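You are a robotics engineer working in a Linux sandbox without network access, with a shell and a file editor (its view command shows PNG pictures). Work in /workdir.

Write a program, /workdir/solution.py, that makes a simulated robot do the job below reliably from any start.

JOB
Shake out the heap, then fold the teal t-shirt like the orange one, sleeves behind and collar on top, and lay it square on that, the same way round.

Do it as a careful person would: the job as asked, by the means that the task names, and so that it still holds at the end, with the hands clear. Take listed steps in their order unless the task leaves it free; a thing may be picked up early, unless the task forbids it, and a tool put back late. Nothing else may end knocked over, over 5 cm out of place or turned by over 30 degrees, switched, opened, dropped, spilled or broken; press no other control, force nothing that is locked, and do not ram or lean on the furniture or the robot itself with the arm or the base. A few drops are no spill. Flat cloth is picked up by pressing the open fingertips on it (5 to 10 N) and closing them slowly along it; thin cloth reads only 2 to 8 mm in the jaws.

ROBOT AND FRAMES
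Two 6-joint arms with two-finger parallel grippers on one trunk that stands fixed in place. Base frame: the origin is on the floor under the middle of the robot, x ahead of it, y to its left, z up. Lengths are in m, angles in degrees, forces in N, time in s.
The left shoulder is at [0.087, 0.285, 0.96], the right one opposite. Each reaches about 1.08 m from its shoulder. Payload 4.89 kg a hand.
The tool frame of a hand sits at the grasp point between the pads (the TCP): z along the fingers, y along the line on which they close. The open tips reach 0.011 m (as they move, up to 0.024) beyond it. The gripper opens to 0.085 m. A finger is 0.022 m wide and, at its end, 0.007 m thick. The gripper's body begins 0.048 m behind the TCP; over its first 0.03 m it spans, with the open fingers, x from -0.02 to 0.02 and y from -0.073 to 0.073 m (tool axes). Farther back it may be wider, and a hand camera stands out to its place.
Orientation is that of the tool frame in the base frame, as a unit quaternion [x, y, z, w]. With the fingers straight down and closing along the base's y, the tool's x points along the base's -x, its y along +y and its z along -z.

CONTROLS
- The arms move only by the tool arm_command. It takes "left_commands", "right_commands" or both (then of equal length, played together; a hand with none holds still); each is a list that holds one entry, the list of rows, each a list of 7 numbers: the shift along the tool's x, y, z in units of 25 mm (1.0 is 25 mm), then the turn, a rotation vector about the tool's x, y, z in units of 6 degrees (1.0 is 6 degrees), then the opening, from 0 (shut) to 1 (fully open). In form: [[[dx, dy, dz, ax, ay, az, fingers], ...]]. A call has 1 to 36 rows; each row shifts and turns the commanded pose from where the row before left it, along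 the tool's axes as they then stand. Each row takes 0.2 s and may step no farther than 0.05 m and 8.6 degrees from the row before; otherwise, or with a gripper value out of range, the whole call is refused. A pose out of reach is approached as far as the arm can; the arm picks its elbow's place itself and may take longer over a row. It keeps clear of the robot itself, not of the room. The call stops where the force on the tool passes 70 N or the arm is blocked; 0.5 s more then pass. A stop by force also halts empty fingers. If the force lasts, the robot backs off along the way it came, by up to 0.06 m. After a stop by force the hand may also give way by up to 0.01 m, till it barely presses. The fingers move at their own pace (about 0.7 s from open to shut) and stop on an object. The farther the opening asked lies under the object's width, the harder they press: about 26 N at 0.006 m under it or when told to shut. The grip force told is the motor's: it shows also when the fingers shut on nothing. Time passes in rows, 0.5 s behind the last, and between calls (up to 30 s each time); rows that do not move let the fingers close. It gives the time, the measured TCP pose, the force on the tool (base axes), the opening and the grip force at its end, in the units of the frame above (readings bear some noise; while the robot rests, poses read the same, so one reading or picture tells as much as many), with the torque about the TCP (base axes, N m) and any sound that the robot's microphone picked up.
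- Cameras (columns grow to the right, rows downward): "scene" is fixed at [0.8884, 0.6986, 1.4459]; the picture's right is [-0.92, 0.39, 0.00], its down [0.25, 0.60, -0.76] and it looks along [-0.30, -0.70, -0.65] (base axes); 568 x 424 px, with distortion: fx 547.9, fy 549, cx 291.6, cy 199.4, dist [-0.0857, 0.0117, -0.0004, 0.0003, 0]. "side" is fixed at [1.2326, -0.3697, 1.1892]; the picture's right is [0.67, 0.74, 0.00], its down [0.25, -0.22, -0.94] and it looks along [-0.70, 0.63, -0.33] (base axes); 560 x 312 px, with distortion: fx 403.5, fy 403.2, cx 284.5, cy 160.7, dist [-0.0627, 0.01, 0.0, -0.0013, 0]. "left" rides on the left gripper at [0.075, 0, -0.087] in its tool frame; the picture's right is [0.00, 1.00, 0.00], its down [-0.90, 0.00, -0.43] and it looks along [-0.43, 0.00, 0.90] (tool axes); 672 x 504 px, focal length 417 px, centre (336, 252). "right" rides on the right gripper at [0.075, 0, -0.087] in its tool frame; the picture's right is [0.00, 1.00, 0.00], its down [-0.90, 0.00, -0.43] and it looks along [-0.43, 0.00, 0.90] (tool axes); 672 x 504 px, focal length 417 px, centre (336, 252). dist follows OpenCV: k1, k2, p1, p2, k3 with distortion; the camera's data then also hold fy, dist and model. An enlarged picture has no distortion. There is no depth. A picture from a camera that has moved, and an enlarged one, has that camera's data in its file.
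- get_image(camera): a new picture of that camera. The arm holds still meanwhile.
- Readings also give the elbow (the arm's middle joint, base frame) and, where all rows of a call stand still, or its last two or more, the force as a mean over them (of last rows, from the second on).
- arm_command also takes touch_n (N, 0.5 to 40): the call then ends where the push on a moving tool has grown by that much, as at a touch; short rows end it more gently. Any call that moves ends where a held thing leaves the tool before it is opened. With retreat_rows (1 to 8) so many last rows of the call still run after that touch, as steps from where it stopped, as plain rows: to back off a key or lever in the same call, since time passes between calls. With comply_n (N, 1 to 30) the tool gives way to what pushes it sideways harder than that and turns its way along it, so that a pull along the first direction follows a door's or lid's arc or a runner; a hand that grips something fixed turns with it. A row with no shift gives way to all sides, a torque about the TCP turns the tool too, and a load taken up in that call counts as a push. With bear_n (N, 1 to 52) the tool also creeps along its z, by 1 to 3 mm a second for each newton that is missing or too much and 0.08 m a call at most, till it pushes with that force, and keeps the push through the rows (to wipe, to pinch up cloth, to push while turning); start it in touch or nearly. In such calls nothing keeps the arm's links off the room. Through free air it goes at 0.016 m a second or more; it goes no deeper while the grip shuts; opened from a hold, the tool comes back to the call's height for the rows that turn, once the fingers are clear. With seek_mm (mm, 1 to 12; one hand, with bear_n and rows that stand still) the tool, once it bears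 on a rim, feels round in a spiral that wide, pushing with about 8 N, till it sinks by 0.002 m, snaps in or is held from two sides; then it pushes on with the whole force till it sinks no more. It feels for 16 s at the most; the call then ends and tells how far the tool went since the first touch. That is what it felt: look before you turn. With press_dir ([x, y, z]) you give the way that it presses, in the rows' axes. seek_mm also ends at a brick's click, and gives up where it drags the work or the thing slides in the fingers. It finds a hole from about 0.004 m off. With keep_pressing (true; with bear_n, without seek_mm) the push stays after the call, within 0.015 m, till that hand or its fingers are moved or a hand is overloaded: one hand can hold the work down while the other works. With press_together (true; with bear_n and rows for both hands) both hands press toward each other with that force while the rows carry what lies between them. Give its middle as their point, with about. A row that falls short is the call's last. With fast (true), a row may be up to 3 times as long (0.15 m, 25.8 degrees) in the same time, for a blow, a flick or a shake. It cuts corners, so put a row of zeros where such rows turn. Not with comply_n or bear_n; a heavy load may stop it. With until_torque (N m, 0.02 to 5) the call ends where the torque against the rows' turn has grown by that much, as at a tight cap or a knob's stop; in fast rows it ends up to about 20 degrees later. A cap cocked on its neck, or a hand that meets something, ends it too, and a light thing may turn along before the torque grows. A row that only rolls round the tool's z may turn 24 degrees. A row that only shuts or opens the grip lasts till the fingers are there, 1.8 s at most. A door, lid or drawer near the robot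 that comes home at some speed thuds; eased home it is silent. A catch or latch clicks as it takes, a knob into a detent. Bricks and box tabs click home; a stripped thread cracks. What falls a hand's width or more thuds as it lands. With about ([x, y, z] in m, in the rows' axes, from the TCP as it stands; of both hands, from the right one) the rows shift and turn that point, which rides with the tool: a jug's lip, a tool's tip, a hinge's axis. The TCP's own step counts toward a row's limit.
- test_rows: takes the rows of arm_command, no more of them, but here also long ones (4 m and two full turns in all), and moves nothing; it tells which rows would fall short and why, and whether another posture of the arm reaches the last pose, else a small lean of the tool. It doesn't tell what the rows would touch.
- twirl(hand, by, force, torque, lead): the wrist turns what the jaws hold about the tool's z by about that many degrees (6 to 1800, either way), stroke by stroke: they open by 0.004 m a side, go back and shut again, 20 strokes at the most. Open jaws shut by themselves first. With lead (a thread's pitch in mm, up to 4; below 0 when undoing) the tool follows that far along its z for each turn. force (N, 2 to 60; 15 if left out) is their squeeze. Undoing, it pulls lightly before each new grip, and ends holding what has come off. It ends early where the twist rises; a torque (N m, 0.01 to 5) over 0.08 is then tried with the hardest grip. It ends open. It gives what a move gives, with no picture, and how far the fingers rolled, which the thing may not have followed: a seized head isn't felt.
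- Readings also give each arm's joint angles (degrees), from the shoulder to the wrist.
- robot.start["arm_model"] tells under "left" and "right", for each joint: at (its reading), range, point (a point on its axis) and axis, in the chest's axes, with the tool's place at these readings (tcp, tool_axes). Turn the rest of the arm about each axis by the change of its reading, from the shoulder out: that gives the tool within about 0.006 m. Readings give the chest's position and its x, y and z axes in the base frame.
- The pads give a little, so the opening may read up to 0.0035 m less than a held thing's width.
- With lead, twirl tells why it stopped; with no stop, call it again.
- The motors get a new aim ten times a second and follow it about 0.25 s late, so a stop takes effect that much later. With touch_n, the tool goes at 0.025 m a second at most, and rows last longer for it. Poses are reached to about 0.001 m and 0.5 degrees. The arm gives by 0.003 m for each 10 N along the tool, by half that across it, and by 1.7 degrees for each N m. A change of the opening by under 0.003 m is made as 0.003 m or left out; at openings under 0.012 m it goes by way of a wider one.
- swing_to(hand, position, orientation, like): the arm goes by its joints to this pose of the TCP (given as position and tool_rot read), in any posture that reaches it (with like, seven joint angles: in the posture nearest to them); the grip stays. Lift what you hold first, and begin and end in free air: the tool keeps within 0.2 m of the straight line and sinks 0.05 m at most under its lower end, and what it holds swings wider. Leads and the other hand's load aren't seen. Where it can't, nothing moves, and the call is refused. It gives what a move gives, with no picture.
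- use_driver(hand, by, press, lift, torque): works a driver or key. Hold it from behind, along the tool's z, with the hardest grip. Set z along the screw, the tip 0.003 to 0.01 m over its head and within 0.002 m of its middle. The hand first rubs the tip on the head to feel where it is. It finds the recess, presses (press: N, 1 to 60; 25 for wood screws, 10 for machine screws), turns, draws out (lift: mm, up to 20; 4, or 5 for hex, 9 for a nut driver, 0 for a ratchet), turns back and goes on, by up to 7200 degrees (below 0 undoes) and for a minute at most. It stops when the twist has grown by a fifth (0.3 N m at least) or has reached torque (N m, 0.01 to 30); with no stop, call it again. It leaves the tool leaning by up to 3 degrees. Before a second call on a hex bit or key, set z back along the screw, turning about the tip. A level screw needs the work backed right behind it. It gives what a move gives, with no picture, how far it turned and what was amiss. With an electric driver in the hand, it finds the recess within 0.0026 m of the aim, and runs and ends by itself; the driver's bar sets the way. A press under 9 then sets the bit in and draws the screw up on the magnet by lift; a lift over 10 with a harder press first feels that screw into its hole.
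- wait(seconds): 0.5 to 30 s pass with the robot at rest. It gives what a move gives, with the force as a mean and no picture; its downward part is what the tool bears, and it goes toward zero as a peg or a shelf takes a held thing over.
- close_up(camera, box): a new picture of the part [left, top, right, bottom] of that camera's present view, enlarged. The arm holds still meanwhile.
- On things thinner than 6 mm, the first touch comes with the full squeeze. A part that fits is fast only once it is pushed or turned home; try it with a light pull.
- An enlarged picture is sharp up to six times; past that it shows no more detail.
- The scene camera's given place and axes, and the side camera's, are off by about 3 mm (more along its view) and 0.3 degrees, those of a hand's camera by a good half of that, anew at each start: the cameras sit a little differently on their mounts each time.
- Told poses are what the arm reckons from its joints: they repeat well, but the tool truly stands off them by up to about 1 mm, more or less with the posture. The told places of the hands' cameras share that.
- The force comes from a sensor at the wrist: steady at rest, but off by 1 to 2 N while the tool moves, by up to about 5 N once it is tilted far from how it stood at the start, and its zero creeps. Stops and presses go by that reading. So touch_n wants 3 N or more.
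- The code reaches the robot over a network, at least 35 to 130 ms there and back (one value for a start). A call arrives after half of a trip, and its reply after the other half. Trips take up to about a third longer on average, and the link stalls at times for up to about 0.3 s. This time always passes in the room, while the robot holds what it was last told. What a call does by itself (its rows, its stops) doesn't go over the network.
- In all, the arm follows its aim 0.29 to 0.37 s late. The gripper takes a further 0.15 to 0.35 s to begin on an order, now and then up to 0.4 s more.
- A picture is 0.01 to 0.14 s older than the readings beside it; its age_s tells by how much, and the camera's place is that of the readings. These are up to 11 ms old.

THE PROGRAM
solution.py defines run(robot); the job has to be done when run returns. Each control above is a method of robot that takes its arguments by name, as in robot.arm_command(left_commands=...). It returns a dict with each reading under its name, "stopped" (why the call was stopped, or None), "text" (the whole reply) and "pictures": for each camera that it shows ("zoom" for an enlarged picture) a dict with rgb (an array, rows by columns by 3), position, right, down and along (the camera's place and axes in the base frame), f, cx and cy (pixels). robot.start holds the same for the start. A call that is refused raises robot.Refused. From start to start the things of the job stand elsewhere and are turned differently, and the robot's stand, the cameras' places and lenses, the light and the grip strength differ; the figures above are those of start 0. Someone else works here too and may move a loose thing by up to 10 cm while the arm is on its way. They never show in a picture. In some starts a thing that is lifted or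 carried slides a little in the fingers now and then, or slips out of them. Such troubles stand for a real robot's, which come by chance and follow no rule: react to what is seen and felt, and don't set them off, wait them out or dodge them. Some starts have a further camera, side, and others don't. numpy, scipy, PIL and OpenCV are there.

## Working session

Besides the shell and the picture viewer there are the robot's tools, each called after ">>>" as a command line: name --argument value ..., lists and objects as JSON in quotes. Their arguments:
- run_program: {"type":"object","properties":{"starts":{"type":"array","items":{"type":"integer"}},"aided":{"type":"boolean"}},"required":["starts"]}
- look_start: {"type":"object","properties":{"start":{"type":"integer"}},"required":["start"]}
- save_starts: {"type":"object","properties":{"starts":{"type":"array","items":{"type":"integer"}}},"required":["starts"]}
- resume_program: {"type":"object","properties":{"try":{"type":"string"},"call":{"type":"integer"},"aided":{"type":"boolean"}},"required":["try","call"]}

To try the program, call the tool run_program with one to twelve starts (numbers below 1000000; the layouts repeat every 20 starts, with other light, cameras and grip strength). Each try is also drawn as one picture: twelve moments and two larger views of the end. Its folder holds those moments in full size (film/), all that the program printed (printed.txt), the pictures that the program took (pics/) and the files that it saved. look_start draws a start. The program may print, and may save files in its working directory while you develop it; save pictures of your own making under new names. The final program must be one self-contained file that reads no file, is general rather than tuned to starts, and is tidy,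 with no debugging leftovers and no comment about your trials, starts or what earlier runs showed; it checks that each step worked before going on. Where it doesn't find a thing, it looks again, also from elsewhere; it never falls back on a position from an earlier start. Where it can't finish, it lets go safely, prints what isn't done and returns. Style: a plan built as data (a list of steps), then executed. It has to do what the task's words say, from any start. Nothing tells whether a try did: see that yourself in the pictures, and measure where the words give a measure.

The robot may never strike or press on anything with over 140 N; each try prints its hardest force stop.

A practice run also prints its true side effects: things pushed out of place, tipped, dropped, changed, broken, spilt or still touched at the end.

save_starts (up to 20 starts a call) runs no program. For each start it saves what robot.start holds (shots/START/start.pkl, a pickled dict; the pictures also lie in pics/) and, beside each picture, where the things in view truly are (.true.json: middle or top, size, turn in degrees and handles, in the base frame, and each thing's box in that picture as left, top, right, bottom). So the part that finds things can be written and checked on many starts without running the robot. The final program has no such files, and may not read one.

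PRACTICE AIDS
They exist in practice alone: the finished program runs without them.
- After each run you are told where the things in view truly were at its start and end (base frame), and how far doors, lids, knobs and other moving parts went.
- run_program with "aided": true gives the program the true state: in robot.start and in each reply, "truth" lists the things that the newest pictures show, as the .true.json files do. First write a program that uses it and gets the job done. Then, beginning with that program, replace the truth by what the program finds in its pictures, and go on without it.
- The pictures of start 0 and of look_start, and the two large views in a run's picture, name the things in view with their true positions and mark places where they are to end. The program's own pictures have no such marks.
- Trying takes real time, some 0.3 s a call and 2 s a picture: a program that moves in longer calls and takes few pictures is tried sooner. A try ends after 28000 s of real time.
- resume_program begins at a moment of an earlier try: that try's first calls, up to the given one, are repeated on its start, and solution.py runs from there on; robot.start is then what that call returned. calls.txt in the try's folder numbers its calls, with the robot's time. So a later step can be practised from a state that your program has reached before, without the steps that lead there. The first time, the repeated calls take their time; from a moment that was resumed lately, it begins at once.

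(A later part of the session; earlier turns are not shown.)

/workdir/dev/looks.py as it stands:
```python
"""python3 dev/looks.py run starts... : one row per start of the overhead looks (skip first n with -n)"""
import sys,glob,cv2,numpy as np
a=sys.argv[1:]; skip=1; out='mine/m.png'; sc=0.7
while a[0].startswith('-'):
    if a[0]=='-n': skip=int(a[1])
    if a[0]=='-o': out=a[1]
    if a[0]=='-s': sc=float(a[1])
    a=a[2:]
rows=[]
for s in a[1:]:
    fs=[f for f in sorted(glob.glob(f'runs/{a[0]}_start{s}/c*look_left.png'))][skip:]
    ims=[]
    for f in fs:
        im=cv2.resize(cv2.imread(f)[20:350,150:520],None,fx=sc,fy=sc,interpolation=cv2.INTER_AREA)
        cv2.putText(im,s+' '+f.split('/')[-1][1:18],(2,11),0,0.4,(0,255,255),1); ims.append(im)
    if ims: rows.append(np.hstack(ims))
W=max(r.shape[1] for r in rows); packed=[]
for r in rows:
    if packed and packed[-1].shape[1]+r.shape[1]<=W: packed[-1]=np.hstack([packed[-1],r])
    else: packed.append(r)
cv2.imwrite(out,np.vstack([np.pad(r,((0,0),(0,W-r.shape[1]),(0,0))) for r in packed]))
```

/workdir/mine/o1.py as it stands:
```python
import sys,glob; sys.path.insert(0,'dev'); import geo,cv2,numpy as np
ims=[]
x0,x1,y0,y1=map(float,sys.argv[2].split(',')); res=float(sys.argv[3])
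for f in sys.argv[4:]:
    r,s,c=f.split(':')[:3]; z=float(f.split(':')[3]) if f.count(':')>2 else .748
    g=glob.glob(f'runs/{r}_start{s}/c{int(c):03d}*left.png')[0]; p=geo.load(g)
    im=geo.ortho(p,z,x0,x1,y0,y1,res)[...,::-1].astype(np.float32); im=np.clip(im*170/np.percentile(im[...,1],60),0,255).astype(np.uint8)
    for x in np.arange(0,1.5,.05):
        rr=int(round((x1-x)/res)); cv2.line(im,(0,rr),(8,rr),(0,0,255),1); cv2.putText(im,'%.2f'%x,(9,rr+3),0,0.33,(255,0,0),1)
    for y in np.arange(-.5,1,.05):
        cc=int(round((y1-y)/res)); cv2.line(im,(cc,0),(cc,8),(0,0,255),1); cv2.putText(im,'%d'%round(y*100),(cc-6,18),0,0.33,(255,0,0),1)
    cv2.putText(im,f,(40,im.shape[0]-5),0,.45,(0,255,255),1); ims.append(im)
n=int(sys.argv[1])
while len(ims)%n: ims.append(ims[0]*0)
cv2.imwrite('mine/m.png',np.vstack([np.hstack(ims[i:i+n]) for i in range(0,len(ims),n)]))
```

View /workdir/mine/m.png

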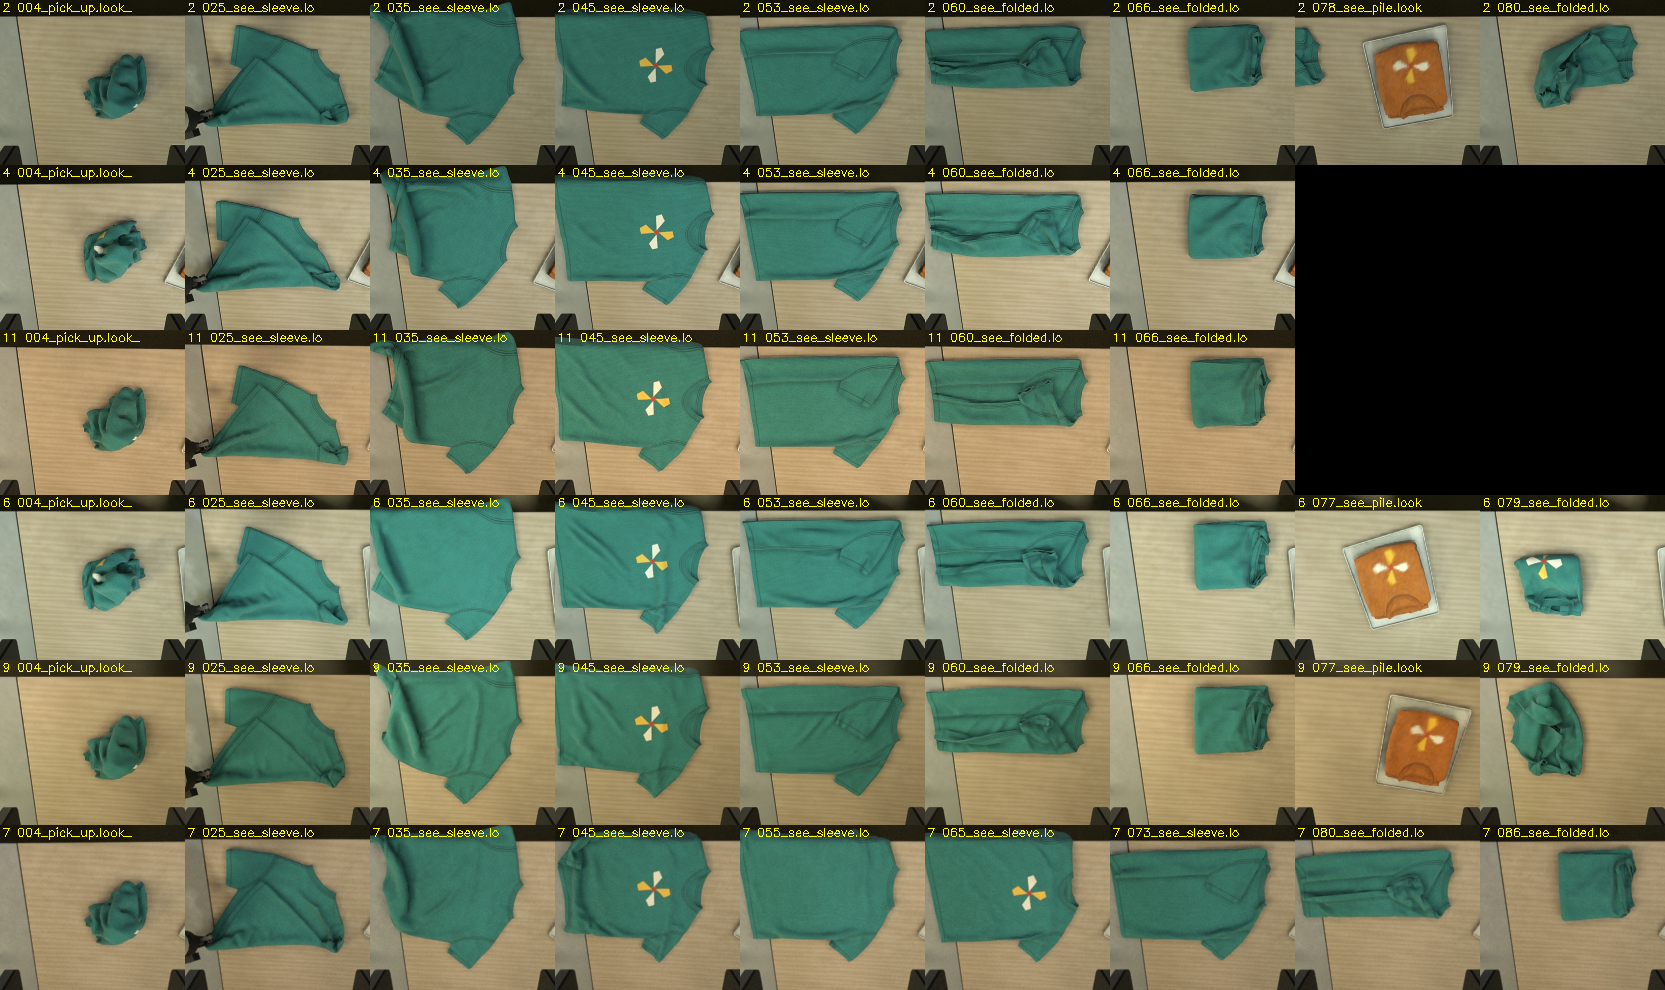

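```bash
cd /workdir; sed -i "s/        m=re.match(r'(\\\\d+) (\[\\\\d.\]+)/        if not l.strip(): continue\n&/" dev/brief.py; sed -n 1,8p dev/brief.py; python3 dev/brief.py 011 2 4 5 6 7 9 11 13 14 19; tail -12 runs/011_start2/log.txt | cut -c1-200;  tail -6 runs/011_start4/log.txt | cut -c1-200
```

```text
import sys,re
for s in sys.argv[2:]:
    out=[]; t=''
    for l in open(f'runs/{sys.argv[1]}_start{s}/log.txt'):
        if not l.strip(): continue
        m=re.match(r'(\d+) ([\d.]+)/(\d+) (\S+)',l)
        if m:
            t=f'#{m[1]}@{float(m[2]):.0f}'; last=m[3]
== 2 fnone(a.031) L0.226 L0.455 f1.0(a.107) p-/3.7 p3.7/3.7 s399 f1.1(a.142) flat 1.3 [0.434 0.021 0.057] p2.8/3.7 s404 f-0.3(a.153U) flat 0.4 [0.476 0.014 0.017] f-0.3(a.153U) flat 0.4 [0.476 0.014 0.017] p3.2/3.7 s439 f4.2(a.137) flat 0.1 [0.482 0.005 0.005] folds [0.101 0.108 0.108] p3.7/3.2 
   #59@135 box [0.698, 0.118, 91.283, 0.476, 0.184, 0.961] p3.7/3.2 
   #65@151 box [0.697, 0.231, 93.783, 0.229, 0.192, 0.938] p2.1/2.8 
   #79@180 box [0.725, 0.189, 21.0, 0.184, 0.344, 0.812] 
   !#79@180 Trouble('the folds do not lie square') #79@180 2468
== 4 fnone(a.029) L0.209 L0.503 f2.3(a.095) p-/3.3 p3.3/3.3 s390 f0.3(a.127) flat 9.0 [0.373 0.007 0.056] p3.3/3.7 s400 f0.9(a.158U) flat 0.5 [0.473 0.006 0.006] f0.9(a.158U) flat 0.5 [0.473 0.006 0.006] p8.1/6.7 s439 f1.1(a.138) flat 0.4 [0.48  0.002 0.004] folds [0.106 0.11  0.113] p5.6/3.7 
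   #59@151 box [0.709, 0.122, 89.756, 0.47, 0.192, 0.957] p6.3/7.0 
   #65@172 box [0.713, 0.232, 90.256, 0.238, 0.196, 0.944] 
   !#69@180 Trouble('the left hand holds no cloth') #70@182 2170
== 5 fnone(a.029) L0.227 L0.462 f0.7(a.103) p-/3.7 p3.3/3.7 s404 f0.4(a.134) flat 3.1 [0.415 0.015 0.041] p3.0/5.9 s401 f4.0(a.15U) flat 1.4 [0.45  0.018 0.018] p3.3/3.7 s394 f2.7(a.151) flat 0.5 [0.464 0.009 0.01 ] p3.0/3.7 s384 f6.1(a.146U) flat 0.2 [0.442 0.004 0.007] p3.3/3.7 s404 f8.7(a.148) flat 1.8 [0.461 0.006 0.006] p3.0/4.1 s389 
   !#83@216 Trouble('the shirt does not come to lie flat') f7.2(a.148U) p3.3/- L0.473 f0.4(a.116U) p-/2.2 
   !#100@251 TimeUp() #100@251 2900
== 6 fnone(a.029) L0.211 L0.472 f11.1(a.098) p-/2.0 p3.2/2.0 s401 f0.5(a.151) flat 1.1 [0.446 0.021 0.044] p2.7/3.6 s404 f4.7(a.152U) flat 0.3 [0.463 0.005 0.006] f4.7(a.152U) flat 0.3 [0.463 0.005 0.006] p3.2/3.2 s442 f3.4(a.136) flat 0.1 [0.479 0.003 0.008] folds [0.107 0.108 0.107] p6.0/3.2 
   #59@148 box [0.708, 0.133, 90.433, 0.467, 0.201, 0.966] p7.1/4.1 
   #65@169 box [0.708, 0.245, 91.933, 0.228, 0.204, 0.952] p5.6/8.3 
   #78@196 box [0.807, 0.091, 3.5, 0.208, 0.205, 0.812] 
   !#78@196 Trouble('the folds do not lie square') #78@196 2600
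== 7 fnone(a.03) L0.231 L0.46 f0.8(a.108) p-/4.0 p3.2/4.0 s404 f1.0(a.142) flat 9.0 [0.394 0.03  0.033] p3.2/8.4 s320 f3.3(a.142U) flat 0.2 [0.458 0.015 0.015] p3.6/4.0 s388 f4.8(a.155) flat 0.0 [0.473 0.003 0.003] p3.6/3.6 s389 f5.4(a.153U) flat -0.0 [0.451 0.003 0.003] f5.4(a.153U) flat -0.0 [0.451 0.003 0.003] p3.6/3.6 s436 f7.5(a.137) flat 0.3 [0.479 0.004 0.006] folds [0.111 0.106 0.102] p4.4/3.6 
   #79@188 box [0.706, 0.118, 90.932, 0.468, 0.202, 0.96] p7.2/7.6 
   #85@209 box [0.705, 0.23, 93.932, 0.229, 0.206, 0.954] p0.0/4.4 
   !#89@218 Trouble('stopped in row 5 (left hand): the arm was blocked (arm nea #90@219 2608
== 9 fnone(a.03) L0.231 L0.468 f0.8(a.107) p-/4.0 p3.2/4.0 s395 f0.2(a.136) flat 9.0 [0.405 0.012 0.055] p3.6/5.8 s372 f1.6(a.148U) flat 0.3 [0.47  0.011 0.011] f1.6(a.148U) flat 0.3 [0.47  0.011 0.011] p3.2/3.6 s439 f1.1(a.136) flat 0.4 [0.479 0.004 0.006] folds [0.106 0.107 0.097] p3.6/6.5 
   #59@138 box [0.708, 0.13, 88.97, 0.472, 0.197, 0.96] p6.8/7.2 
   #65@158 box [0.708, 0.245, 91.97, 0.232, 0.2, 0.946] p8.6/8.6 
   #78@188 box [0.738, 0.081, 1.0, 0.286, 0.222, 0.822] 
   !#78@188 Trouble('the folds do not lie square') #78@188 2515
== 11 fnone(a.03) L0.221 L0.472 f1.6(a.099) p-/2.8 p3.2/2.8 s396 f0.6(a.138) flat 8.1 [0.411 0.02  0.053] p3.2/4.1 s405 f1.1(a.157U) flat 1.5 [0.475 0.009 0.01 ] f1.1(a.157U) flat 1.5 [0.475 0.009 0.01 ] p3.2/3.2 s437 f0.4(a.141) flat 0.2 [0.486 0.005 0.008] folds [0.115 0.117 0.112] p3.2/2.8 
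   #59@139 box [0.716, 0.128, 90.466, 0.474, 0.203, 0.961] p7.1/6.4 
   #65@164 box [0.716, 0.24, 91.466, 0.235, 0.206, 0.95] 
   !#69@172 Trouble('the left hand holds no cloth') #70@174 2309
== 13 fnone(a.029) L0.23 L0.449 f2.2(a.093) p-/2.4 p3.2/2.4 s342 f0.3(a.109) flat 9.0 [0.303 0.033 0.103] p2.8/8.0 s308 f3.0(a.124U) flat 7.1 [0.393 0.01  0.014] p3.2/7.6 s322 f4.8(a.134) flat 9.0 [0.419 0.007 0.018] p3.2/4.8 s347 f5.6(a.139U) flat 8.5 [0.421 0.021 0.022] p3.2/6.8 s335 f11.4(a.145) flat 6.9 [0.439 0.014 0.018] p3.2/7.2 s371 
   !#83@207 Trouble('the shirt does not come to lie flat') f10.7(a.141U) p3.6/- L0.431 L0.421 
   !#109@251 TimeUp() #109@251 3106
== 14 fnone(a.03) L0.228 L0.459 fnone(a.071U) 
   !#24@42 Trouble('no sleeve lies free') fnone(a.071U) L0.477 f1.4(a.104) p-/2.8 p3.7/2.8 s398 f0.5(a.164) flat 0.7 [0.458 0.007 0.011] p3.2/5.3 s388 f1.8(a.158U) flat 0.5 [0.476 0.005 0.006] f1.8(a.158U) flat 0.5 [0.476 0.005 0.006] p3.2/5.3 s450 f0.3(a.14) flat 1.3 [0.482 0.002 0.004] folds [0.106 0.1   0.096] p4.4/4.8 
   #72@174 box [0.712, 0.118, 89.912, 0.475, 0.198, 0.952] p5.3/3.7 
   #78@194 box [0.712, 0.231, 91.412, 0.239, 0.202, 0.941] p4.8/4.4 
   #91@220 box [0.769, 0.117, -14.0, 0.279, 0.209, 0.873] 
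   !#91@220 Trouble('the folded shirt lies chest down') #91@220 2788
== 19 fnone(a.03) L0.227 L0.459 f0.4(a.097) p-/2.5 p2.9/2.5 s360 f1.7(a.116) flat 9.0 [0.339 0.082 0.115] p3.2/7.2 s262 fnone(a.044) 
   !#45@95 Trouble('no sleeve lies free') fnone(a.044) p-/0.0 
   !#52@107 Missed('the fingers shut on no cloth') fnone(a.044) p-/0.0 
   !#59@124 Missed('the fingers shut on no cloth') fnone(a.044) p-/0.0 
   !#66@141 Missed('the fingers shut on no cloth') fnone(a.044) p-/0.0 
   !#73@157 Missed('the fingers shut on no cloth') fnone(a.044) p-/0.0 
   !#80@172 Missed('the fingers shut on no cloth') fnone(a.044) p-/0.0 
   !#87@188 Missed('the fingers shut on no cloth') fnone(a.044) p-/0.0 
   !#94@205 Missed('the fingers shut on no cloth') fnone(a.044) p-/0.0 
   !#101@222 Missed('the fingers shut on no cloth') fnone(a.044) p-/0.0 
   !#108@239 Missed('the fingers shut on no cloth') fnone(a.044) p-/0.0 
   !#114@252 TimeUp() #114@252 1613

During handling of the above exception, another exception occurred:

Traceback (most recent call last):
  File "solution.py", line 954, in run
    try: execute(Job(robot), robot)
         ~~~~~~~^^^^^^^^^^^^^^^^^^^
  File "solution.py", line 894, in execute
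    index, misses = [s.do for s in PLAN].index(step.back_to), 0
                    ~~~~~~~~~~~~~~~~~~~~~~~~~~^^^^^^^^^^^^^^
ValueError: None is not in list

         ~~~~~~~^^^^^^^^^^^^^^^^^^^
  File "solution.py", line 894, in execute
    index, misses = [s.do for s in PLAN].index(step.back_to), 0
                    ~~~~~~~~~~~~~~~~~~~~~~~~~~^^^^^^^^^^^^^^
ValueError: None is not in list
```

```bash
cd /workdir; python3 dev/looks.py -s 0.45 011 0 1 5 13 14 19
```

```text
(no output)
```

View /workdir/mine/m.png

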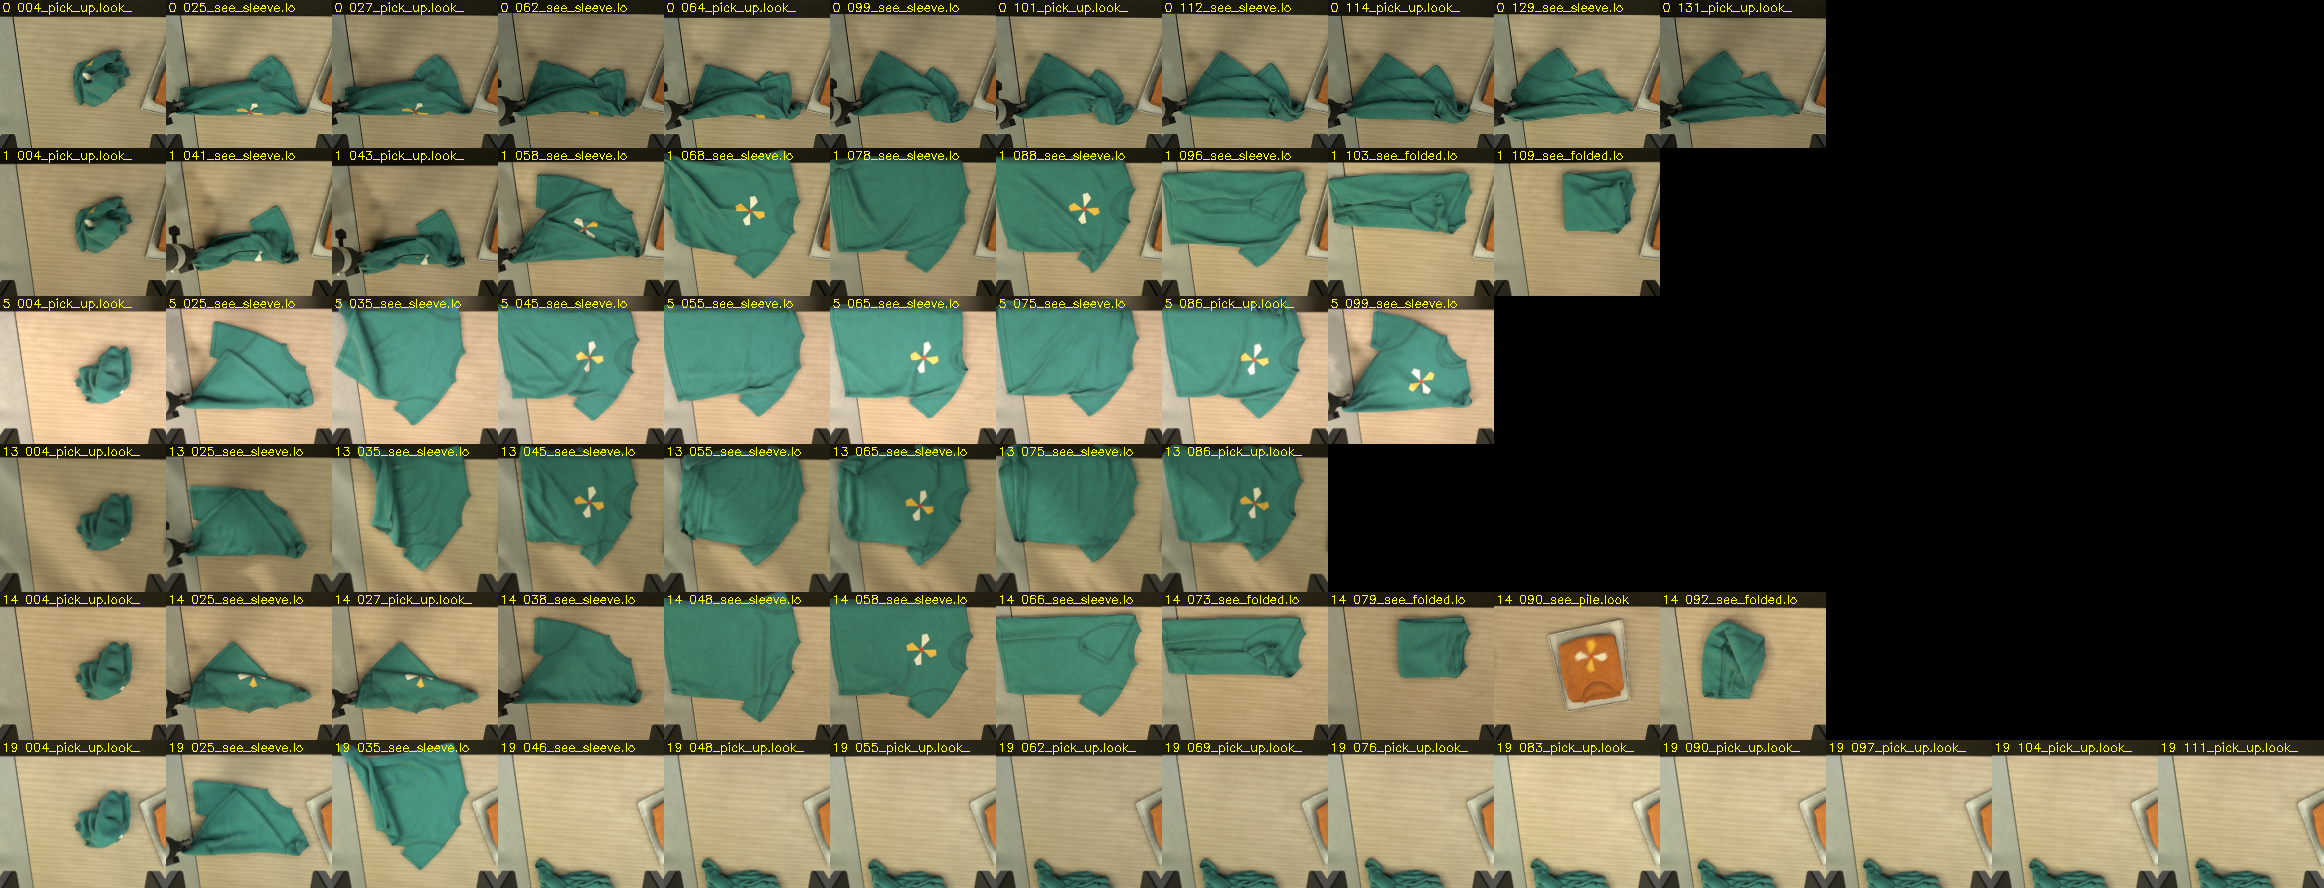

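```bash
cd /workdir; python3 - <<'E'
import cv2,glob,numpy as np
rows=[]
for s in (2,6,9,14):
    fs=sorted(glob.glob(f'runs/011_start{s}/c*turn_over_scene.png'))
    ims=[cv2.resize(cv2.imread(f)[20:380,100:500],None,fx=1.3,fy=1.3) for f in fs]
    rows.append(np.hstack(ims))
cv2.imwrite('mine/m.png',np.vstack(rows))
E
for s in 2 4 7 6; do grep -A16 -m1 'turn_over' runs/011_start$s/log.txt | grep -v '^ ' | cut -c1-250 | head -12; echo; done
```

```text
68 159.9/2132 turn_over.scoop | L 759,301,769 o2.1 F2,2,7 | R 622,292,768 o2.8 F2,-1,-2 
69 161.7/2218 turn_over.carry | L 759,297,790 o2.1 F1,1,1 | R 622,292,776 o2.3 F2,-1,-3 
70 execute.turn_over PIC scene [[[0.696, 0.333, 0.755], [0.683, 0.343, 0.753], [0.757, 0.245, 0.752], [0.657, 0.252, 0.757]], [0.702, 0.342, 0.749], 0.787, 0.22]
71 162.8/2272 turn_over.carry | L 759,289,803 o2.1 F1,2,1 | R 621,287,780 o2.3 F2,-1,-4 
72 execute.turn_over PIC scene [[[0.698, 0.333, 0.754], [0.682, 0.342, 0.753], [0.757, 0.245, 0.752], [0.657, 0.251, 0.757]], [0.703, 0.342, 0.749], 0.801, 0.23]
73 170.7/2404 turn_over.carry | L 786,171,853 o2.1 F0,0,4 | R 786,29,854 o2.1 F-1,-1,-1 
74 172.2/2426 turn_over.carry | L 815,172,775 o2.1 F-1,0,4 | R 815,29,776 o2.1 F0,0,-1 
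75 execute.turn_over PIC scene [[[0.773, 0.109, 0.783], [0.813, 0.083, 0.787], [0.757, 0.245, 0.752], [0.633, 0.224, 0.775]], [0.705, 0.343, 0.751], 0.811, 0.3]
76 174.5/2461 turn_over.let_go | L 814,200,852 o34.7 F0,0,4 | R 814,1,852 o35.2 F0,0,-1 
77 177.3/2464 see_pile.look | L 656,559,1316 o85.1 F0,0,0 | R 550,-200,1000 o85.1 F0,-1,0 
78 see_pile.look PIC left [[[0.769, 0.11, 0.784], [0.813, 0.09, 0.785], [0.757, 0.245, 0.752], [0.631, 0.222, 0.774]], [0.705, 0.343, 0.751], 0.811, 0.3]
79 179.8/2468 see_folded.look | L 657,161,1316 o85.1 F0,0,0 | R 550,-201,1000 o85.1 F0,0,0 

68 177.9/2141 turn_over.scoop | L 776,297,812 o60.3 F2,-1,1 | R 645,295,787 o60.3 F-1,0,1 
69 180.4/2160 turn_over.carry | L 777,294,824 o0.0 F2,-1,1 | R 644,295,789 o0.0 F-1,0,0 
TROUBLE Trouble('the left hand holds no cloth')
70 181.5/2170 come_clear.let_go | L 777,294,826 o59.9 F2,-1,1 | R 644,295,790 o59.9 F-1,0,0 stopped in row 3 (left hand): the arm was blocked (arm near the other arm); the commanded pose is now the measured one
Traceback (most recent call last):
<run_path>.Trouble: the left hand holds no cloth

88 216.5/2575 turn_over.scoop | L 779,297,800 o0.0 F1,-1,1 | R 622,289,768 o4.4 F-2,-1,4 
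89 217.9/2596 check_taken.let_go | L 781,297,803 o30.0 F1,-1,0 | R 620,289,771 o28.8 F-1,-2,1 stopped in row 5 (left hand): the arm was blocked (arm near the other arm); the commanded pose is now the measured one
TROUBLE Trouble('stopped in row 5 (left hand): the arm was blocked (arm near the other arm); the commanded pose is now the measured one')
90 218.7/2608 come_clear.let_go | L 782,297,804 o60.0 F2,-1,0 | R 620,289,772 o61.6 F1,-2,3 stopped in row 2 (left hand): the arm was blocked (upper arm on the other arm); the commanded pose is now the measured one
Traceback (most recent call last):

68 178.1/2370 turn_over.pinch | L 782,327,773 o5.6 F-2,0,8 | R 638,319,772 o8.3 F-1,-2,8 
69 180.8/2414 turn_over.carry | L 791,171,983 o4.8 F0,0,1 | R 642,167,981 o8.0 F0,-1,-1 
70 execute.turn_over PIC scene [[[0.775, 0.193, 0.971], [0.686, 0.191, 0.965], [0.758, 0.18, 0.887], [0.699, 0.153, 0.903]], [0.721, 0.187, 0.956], 0.993, 0.1]
71 184.9/2491 turn_over.carry | L 636,176,992 o4.8 F0,0,-1 | R 636,25,991 o7.7 F0,0,-1 
72 execute.turn_over PIC scene [[[0.614, 0.158, 0.98], [0.612, 0.072, 0.973], [0.626, 0.143, 0.896], [0.65, 0.085, 0.91]], [0.618, 0.106, 0.964], 1.002, 0.1]
73 187.9/2551 turn_over.carry | L 828,175,789 o4.8 F0,0,2 | R 828,26,788 o7.7 F0,0,2 
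74 execute.turn_over PIC scene [[[0.809, 0.158, 0.784], [0.809, 0.07, 0.784], [0.786, 0.142, 0.774], [0.798, 0.082, 0.744]], [0.81, 0.106, 0.774], 0.799, 0.17]
75 191.0/2592 turn_over.let_go | L 883,175,838 o34.8 F0,1,-1 | R 882,25,836 o35.5 F0,0,0 
76 193.9/2596 see_pile.look | L 657,560,1316 o85.2 F0,0,0 | R 551,-201,1001 o84.8 F0,0,-1 
77 see_pile.look PIC left [[[0.894, 0.153, 0.784], [0.88, 0.074, 0.777], [0.784, 0.142, 0.777], [0.799, 0.082, 0.746]], [0.864, 0.108, 0.77], 0.795, 0.22]
78 195.7/2600 see_folded.look | L 655,159,1314 o85.2 F0,1,0 | R 551,-201,1000 o84.8 F0,0,-1 
79 see_folded.look PIC left [[[0.894, 0.153, 0.784], [0.88, 0.074, 0.777], [0.784, 0.142, 0.777], [0.799, 0.082, 0.746]], [0.864, 0.108, 0.77], 0.795, 0.22]
```

View /workdir/mine/m.png

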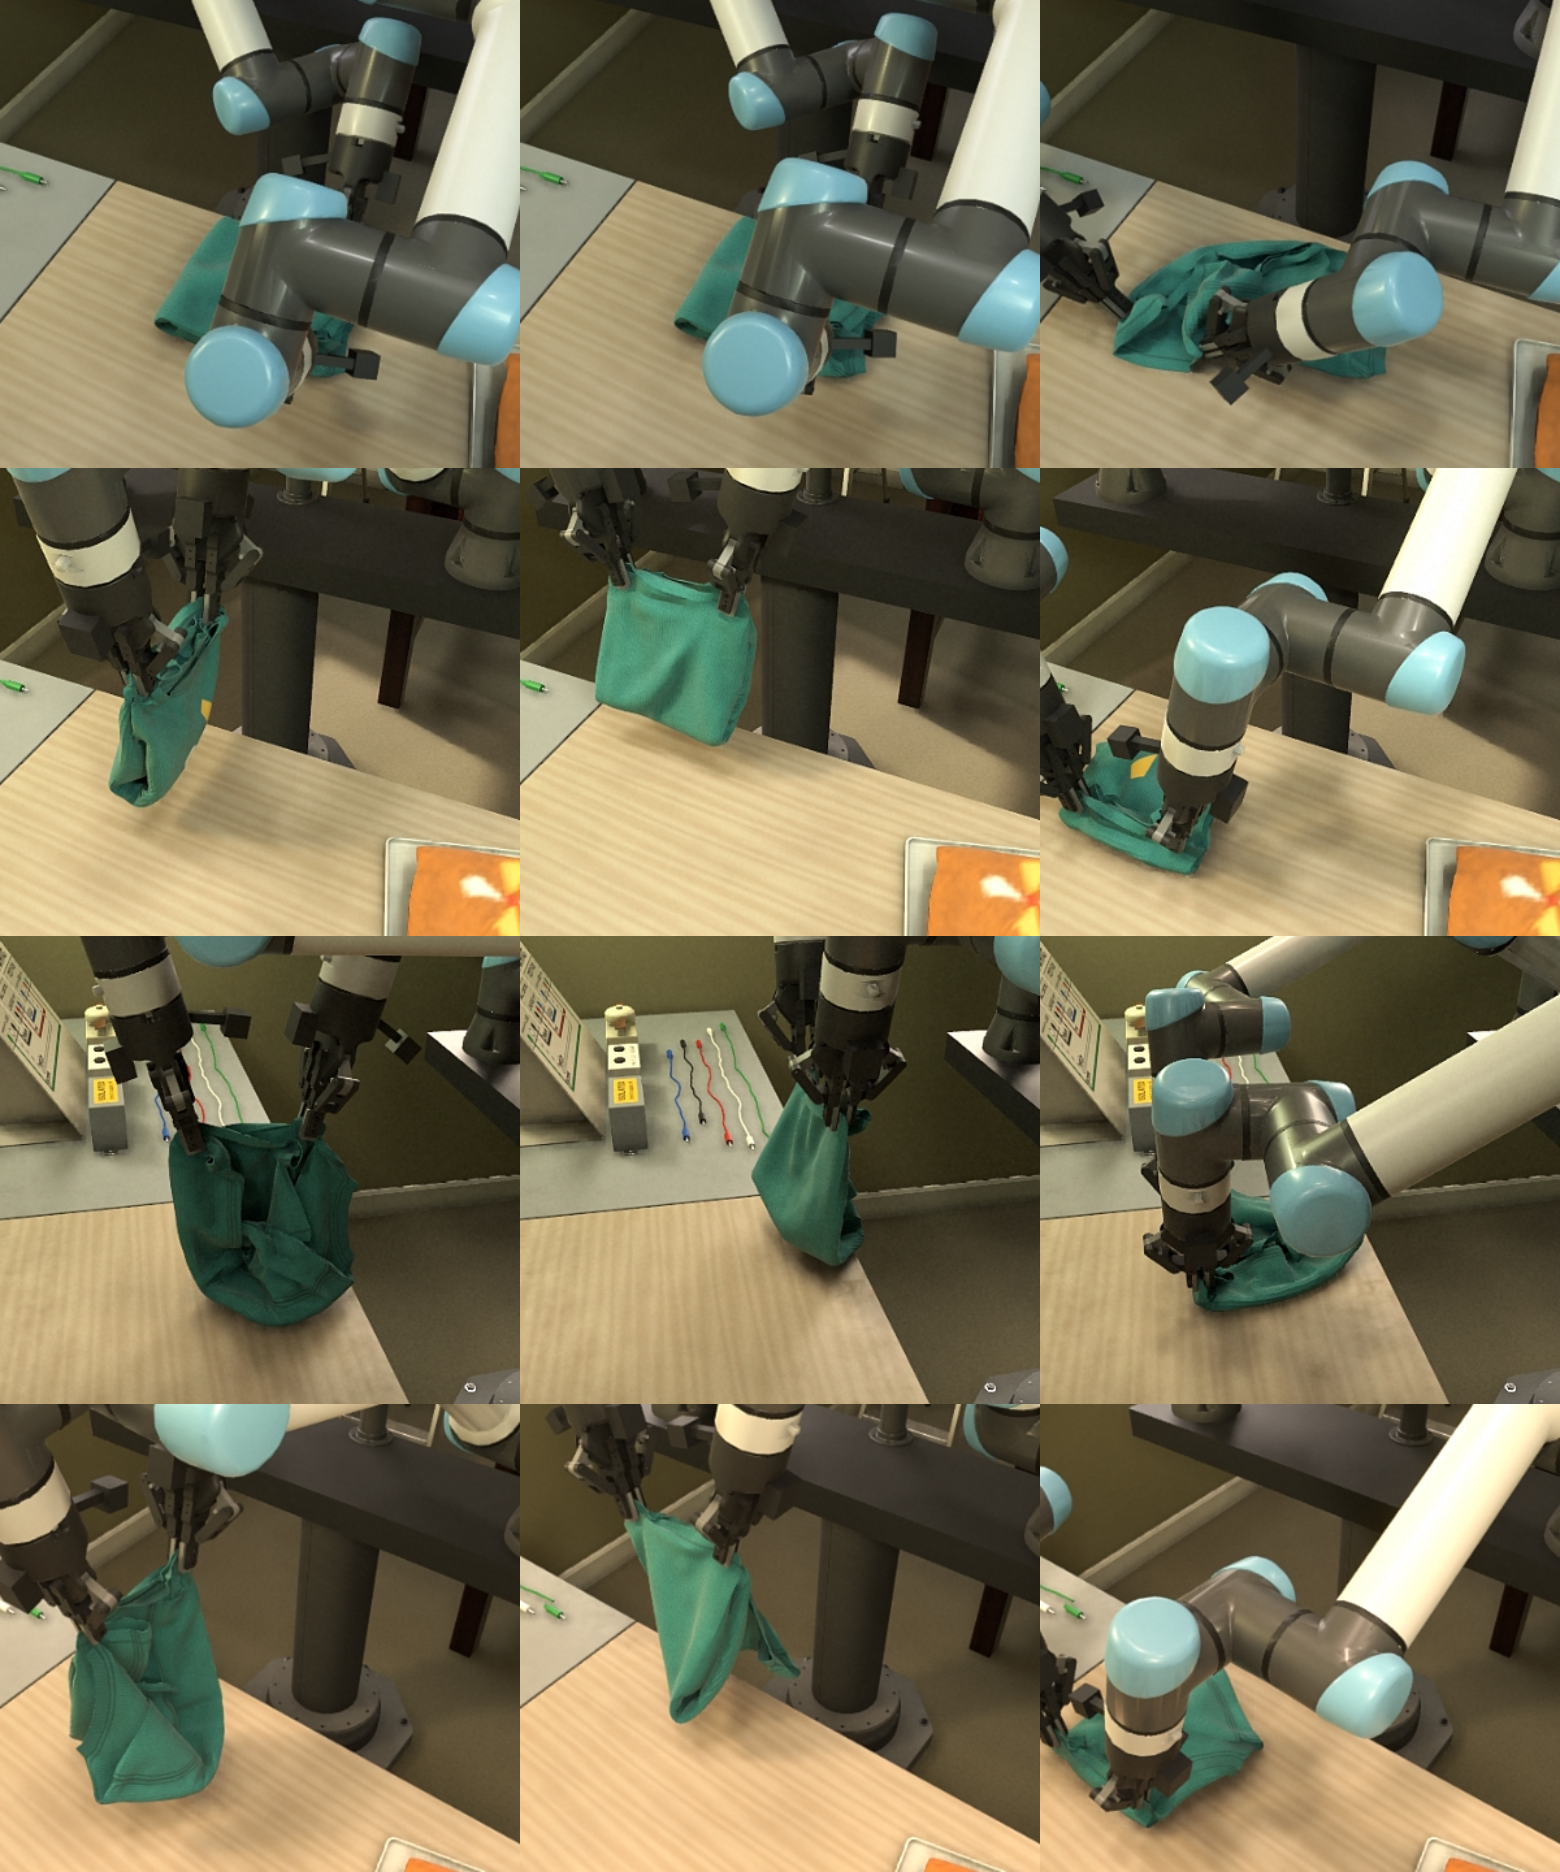

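```bash
cd /workdir; cat dev/e6.py | head -120; ls runs/010_start14 | grep png | tail -22
```

```text
VARS = {
 2:  ('M', .19, .006, .022, .042, 'sled', 20, .03),
 5:  ('M', .19, .006, .022, .042, 'sled', 45, .03),
 7:  ('M', .21, .010, .028, .05, 'sled', 70, .03),
 9:  ('V', .19, .006, .022, .042, 'flip', 0, .03),
 11: ('M', .21, .010, .022, .05, 'sled', 20, .02),
 13: ('M', .19, .010, .028, .042, 'sled', 35, .02),
 14: ('V', .19, .006, .022, .042, 'flip', 0, .02),
 19: ('M', .21, .006, .022, .042, 'sled', 55, .03),
 0:  ('M', .19, .006, .018, .05, 'sled', 30, .03),
 1:  ('M', .21, .010, .022, .042, 'sled', 45, .02),
 4:  ('V', .19, .006, .022, .042, 'flip', 0, .03),
 6:  ('M', .19, .010, .022, .05, 'sled', 25, .03)}
VAR = {}
def run(robot):
    k = layout(robot)
    VAR.update(zip(('path', 'tuck', 'taut', 'inset', 'gap', 'carry', 'slope', 'depth'), VARS[k]))
    note(k, VAR)
    robot = Spy(robot); robot.limit = 215; j = Job(robot)
    M = VAR['path'] == 'M'
    plan = [j.find_pile, j.shake_out, j.spread, j.fold_far_side, j.fold_near_side if M else j.v_second_side, j.fold_in_half if M else j.v_half, j.lay_on_pile]
    i = 0
    try:
        while i < len(plan):
            try:
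                plan[i](); i += 1
            except Trouble as e:
                note('TROUBLE', repr(e))
                if i == 6 and not isinstance(e, Missed): break
                try: j.come_clear()
                except Trouble as e2: note('TROUBLE2', e2)
                if isinstance(e, Missed) and i > 1: j.look()
                else: i = 1
    except TimeUp as e:
        note('TROUBLE', repr(e))
c008_shake_out.take_lowest_left.png
c010_shake_out.take_lowest_left.png
c012_shake_out.take_lowest_left.png
c016_shake_out.take_lowest_right.png
c018_shake_out.take_lowest_right.png
c020_shake_out.take_lowest_right.png
c027_shake_out.look_left.png
c033_shake_out.lay_flat_scene.png
c037_spread.look_left.png
c043_spread.lay_flat_scene.png
c047_spread.look_left.png
c055_fold_far_side.look_left.png
c061_fold_over.look_left.png
c067_fold_over.look_left.png
c069_lay_on_pile.find_pile_left.png
c072_run.lay_on_pile_scene.png
c074_run.lay_on_pile_right.png
c075_run.lay_on_pile_scene.png
c077_run.lay_on_pile_scene.png
c080_lay_on_pile.look_left.png
c082_run.lay_on_pile_left.png
film.png
```

```bash
cd /workdir; python3 - <<'E'
import cv2,glob,numpy as np
rows=[]
for s in (0,1,2,4,5,6,7,9,11,13,14,19):
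    fs=sorted(glob.glob(f'runs/010_start{s}/c*.png'))
    i=[k for k,f in enumerate(fs) if 'lay_on_pile.find_pile' in f]
    if not i: continue
    sel=[fs[i[0]-1]]+fs[i[0]+1:]
    ims=[]
    for f in sel[:8]:
        im=cv2.resize(cv2.imread(f),(280,210),interpolation=cv2.INTER_AREA); cv2.putText(im,f'{s} '+f.split('/')[-1][:4],(2,12),0,.45,(0,255,255),1); ims.append(im)
    while len(ims)<8: ims.append(ims[0]*0)
    rows.append(np.hstack(ims))
cv2.imwrite('mine/m.png',np.vstack(rows))
E
grep -h 'lay_on_pile.scoop\|scoop' runs/010_start*/log.txt | cut -c1-120 | head -30
```

```text
70 189.9/2526 lay_on_pile.scoop | L 594,256,782 o60.5 F-1,0,0 | R 549,-203,1000 o84.9 F0,0,0 
71 193.2/2564 lay_on_pile.scoop | L 626,256,767 o7.1 F-2,0,2 | R 549,-203,1000 o84.9 F0,0,0 
77 177.7/2318 lay_on_pile.scoop | L 755,279,782 o59.8 F0,-1,3 | R 551,-201,1000 o85.0 F-1,0,0 
78 181.2/2351 lay_on_pile.scoop | L 757,237,767 o6.1 F0,0,2 | R 551,-201,1000 o85.0 F-1,-1,0 
77 171.3/2332 lay_on_pile.scoop | L 744,298,780 o60.7 F-1,2,8 | R 551,-199,1000 o84.9 F1,-1,0 
78 174.7/2365 lay_on_pile.scoop | L 742,252,766 o4.4 F-1,2,5 | R 551,-199,1000 o84.9 F0,0,0 
```

View /workdir/mine/m.png

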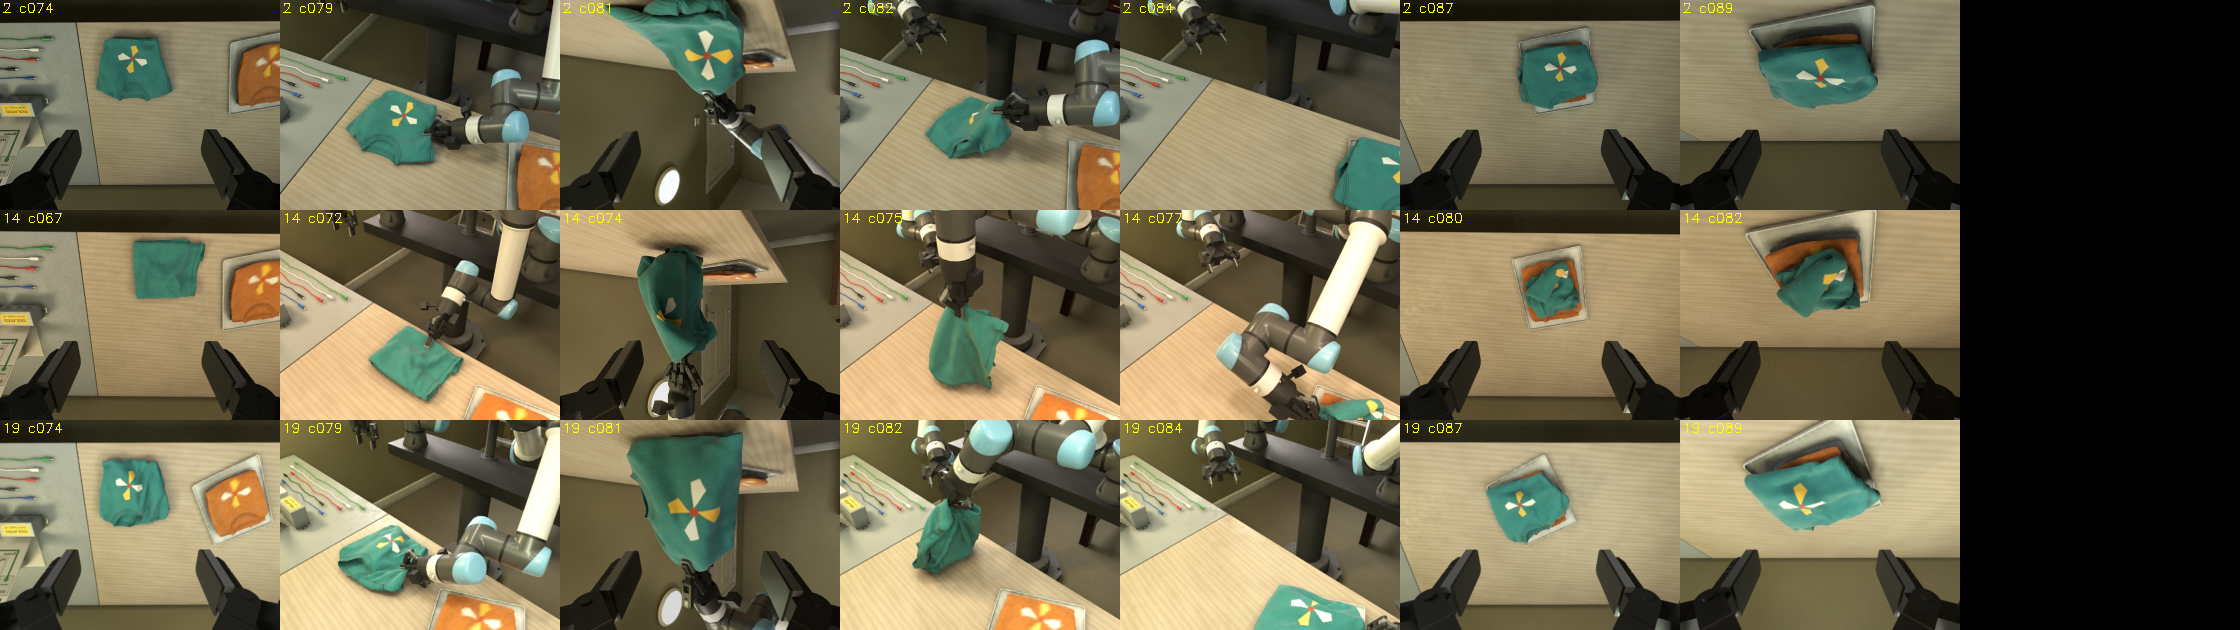

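```bash
cd /workdir; python3 mine/o1.py 3 0.57,0.86,-0.16,0.40 0.001 011:2:60 011:4:60 011:11:60 011:6:60 011:9:60 011:7:80 011:14:73 011:1:103; cp mine/m.png mine/m2.png;  python3 mine/o1.py 4 0.57,0.86,0.08,0.40 0.0008 011:2:66:.755 011:4:66:.755 011:11:66:.755 011:6:66:.755 011:9:66:.755 011:7:86:.755 011:14:79:.755 011:1:109:.755
```

```text
(no output)
```

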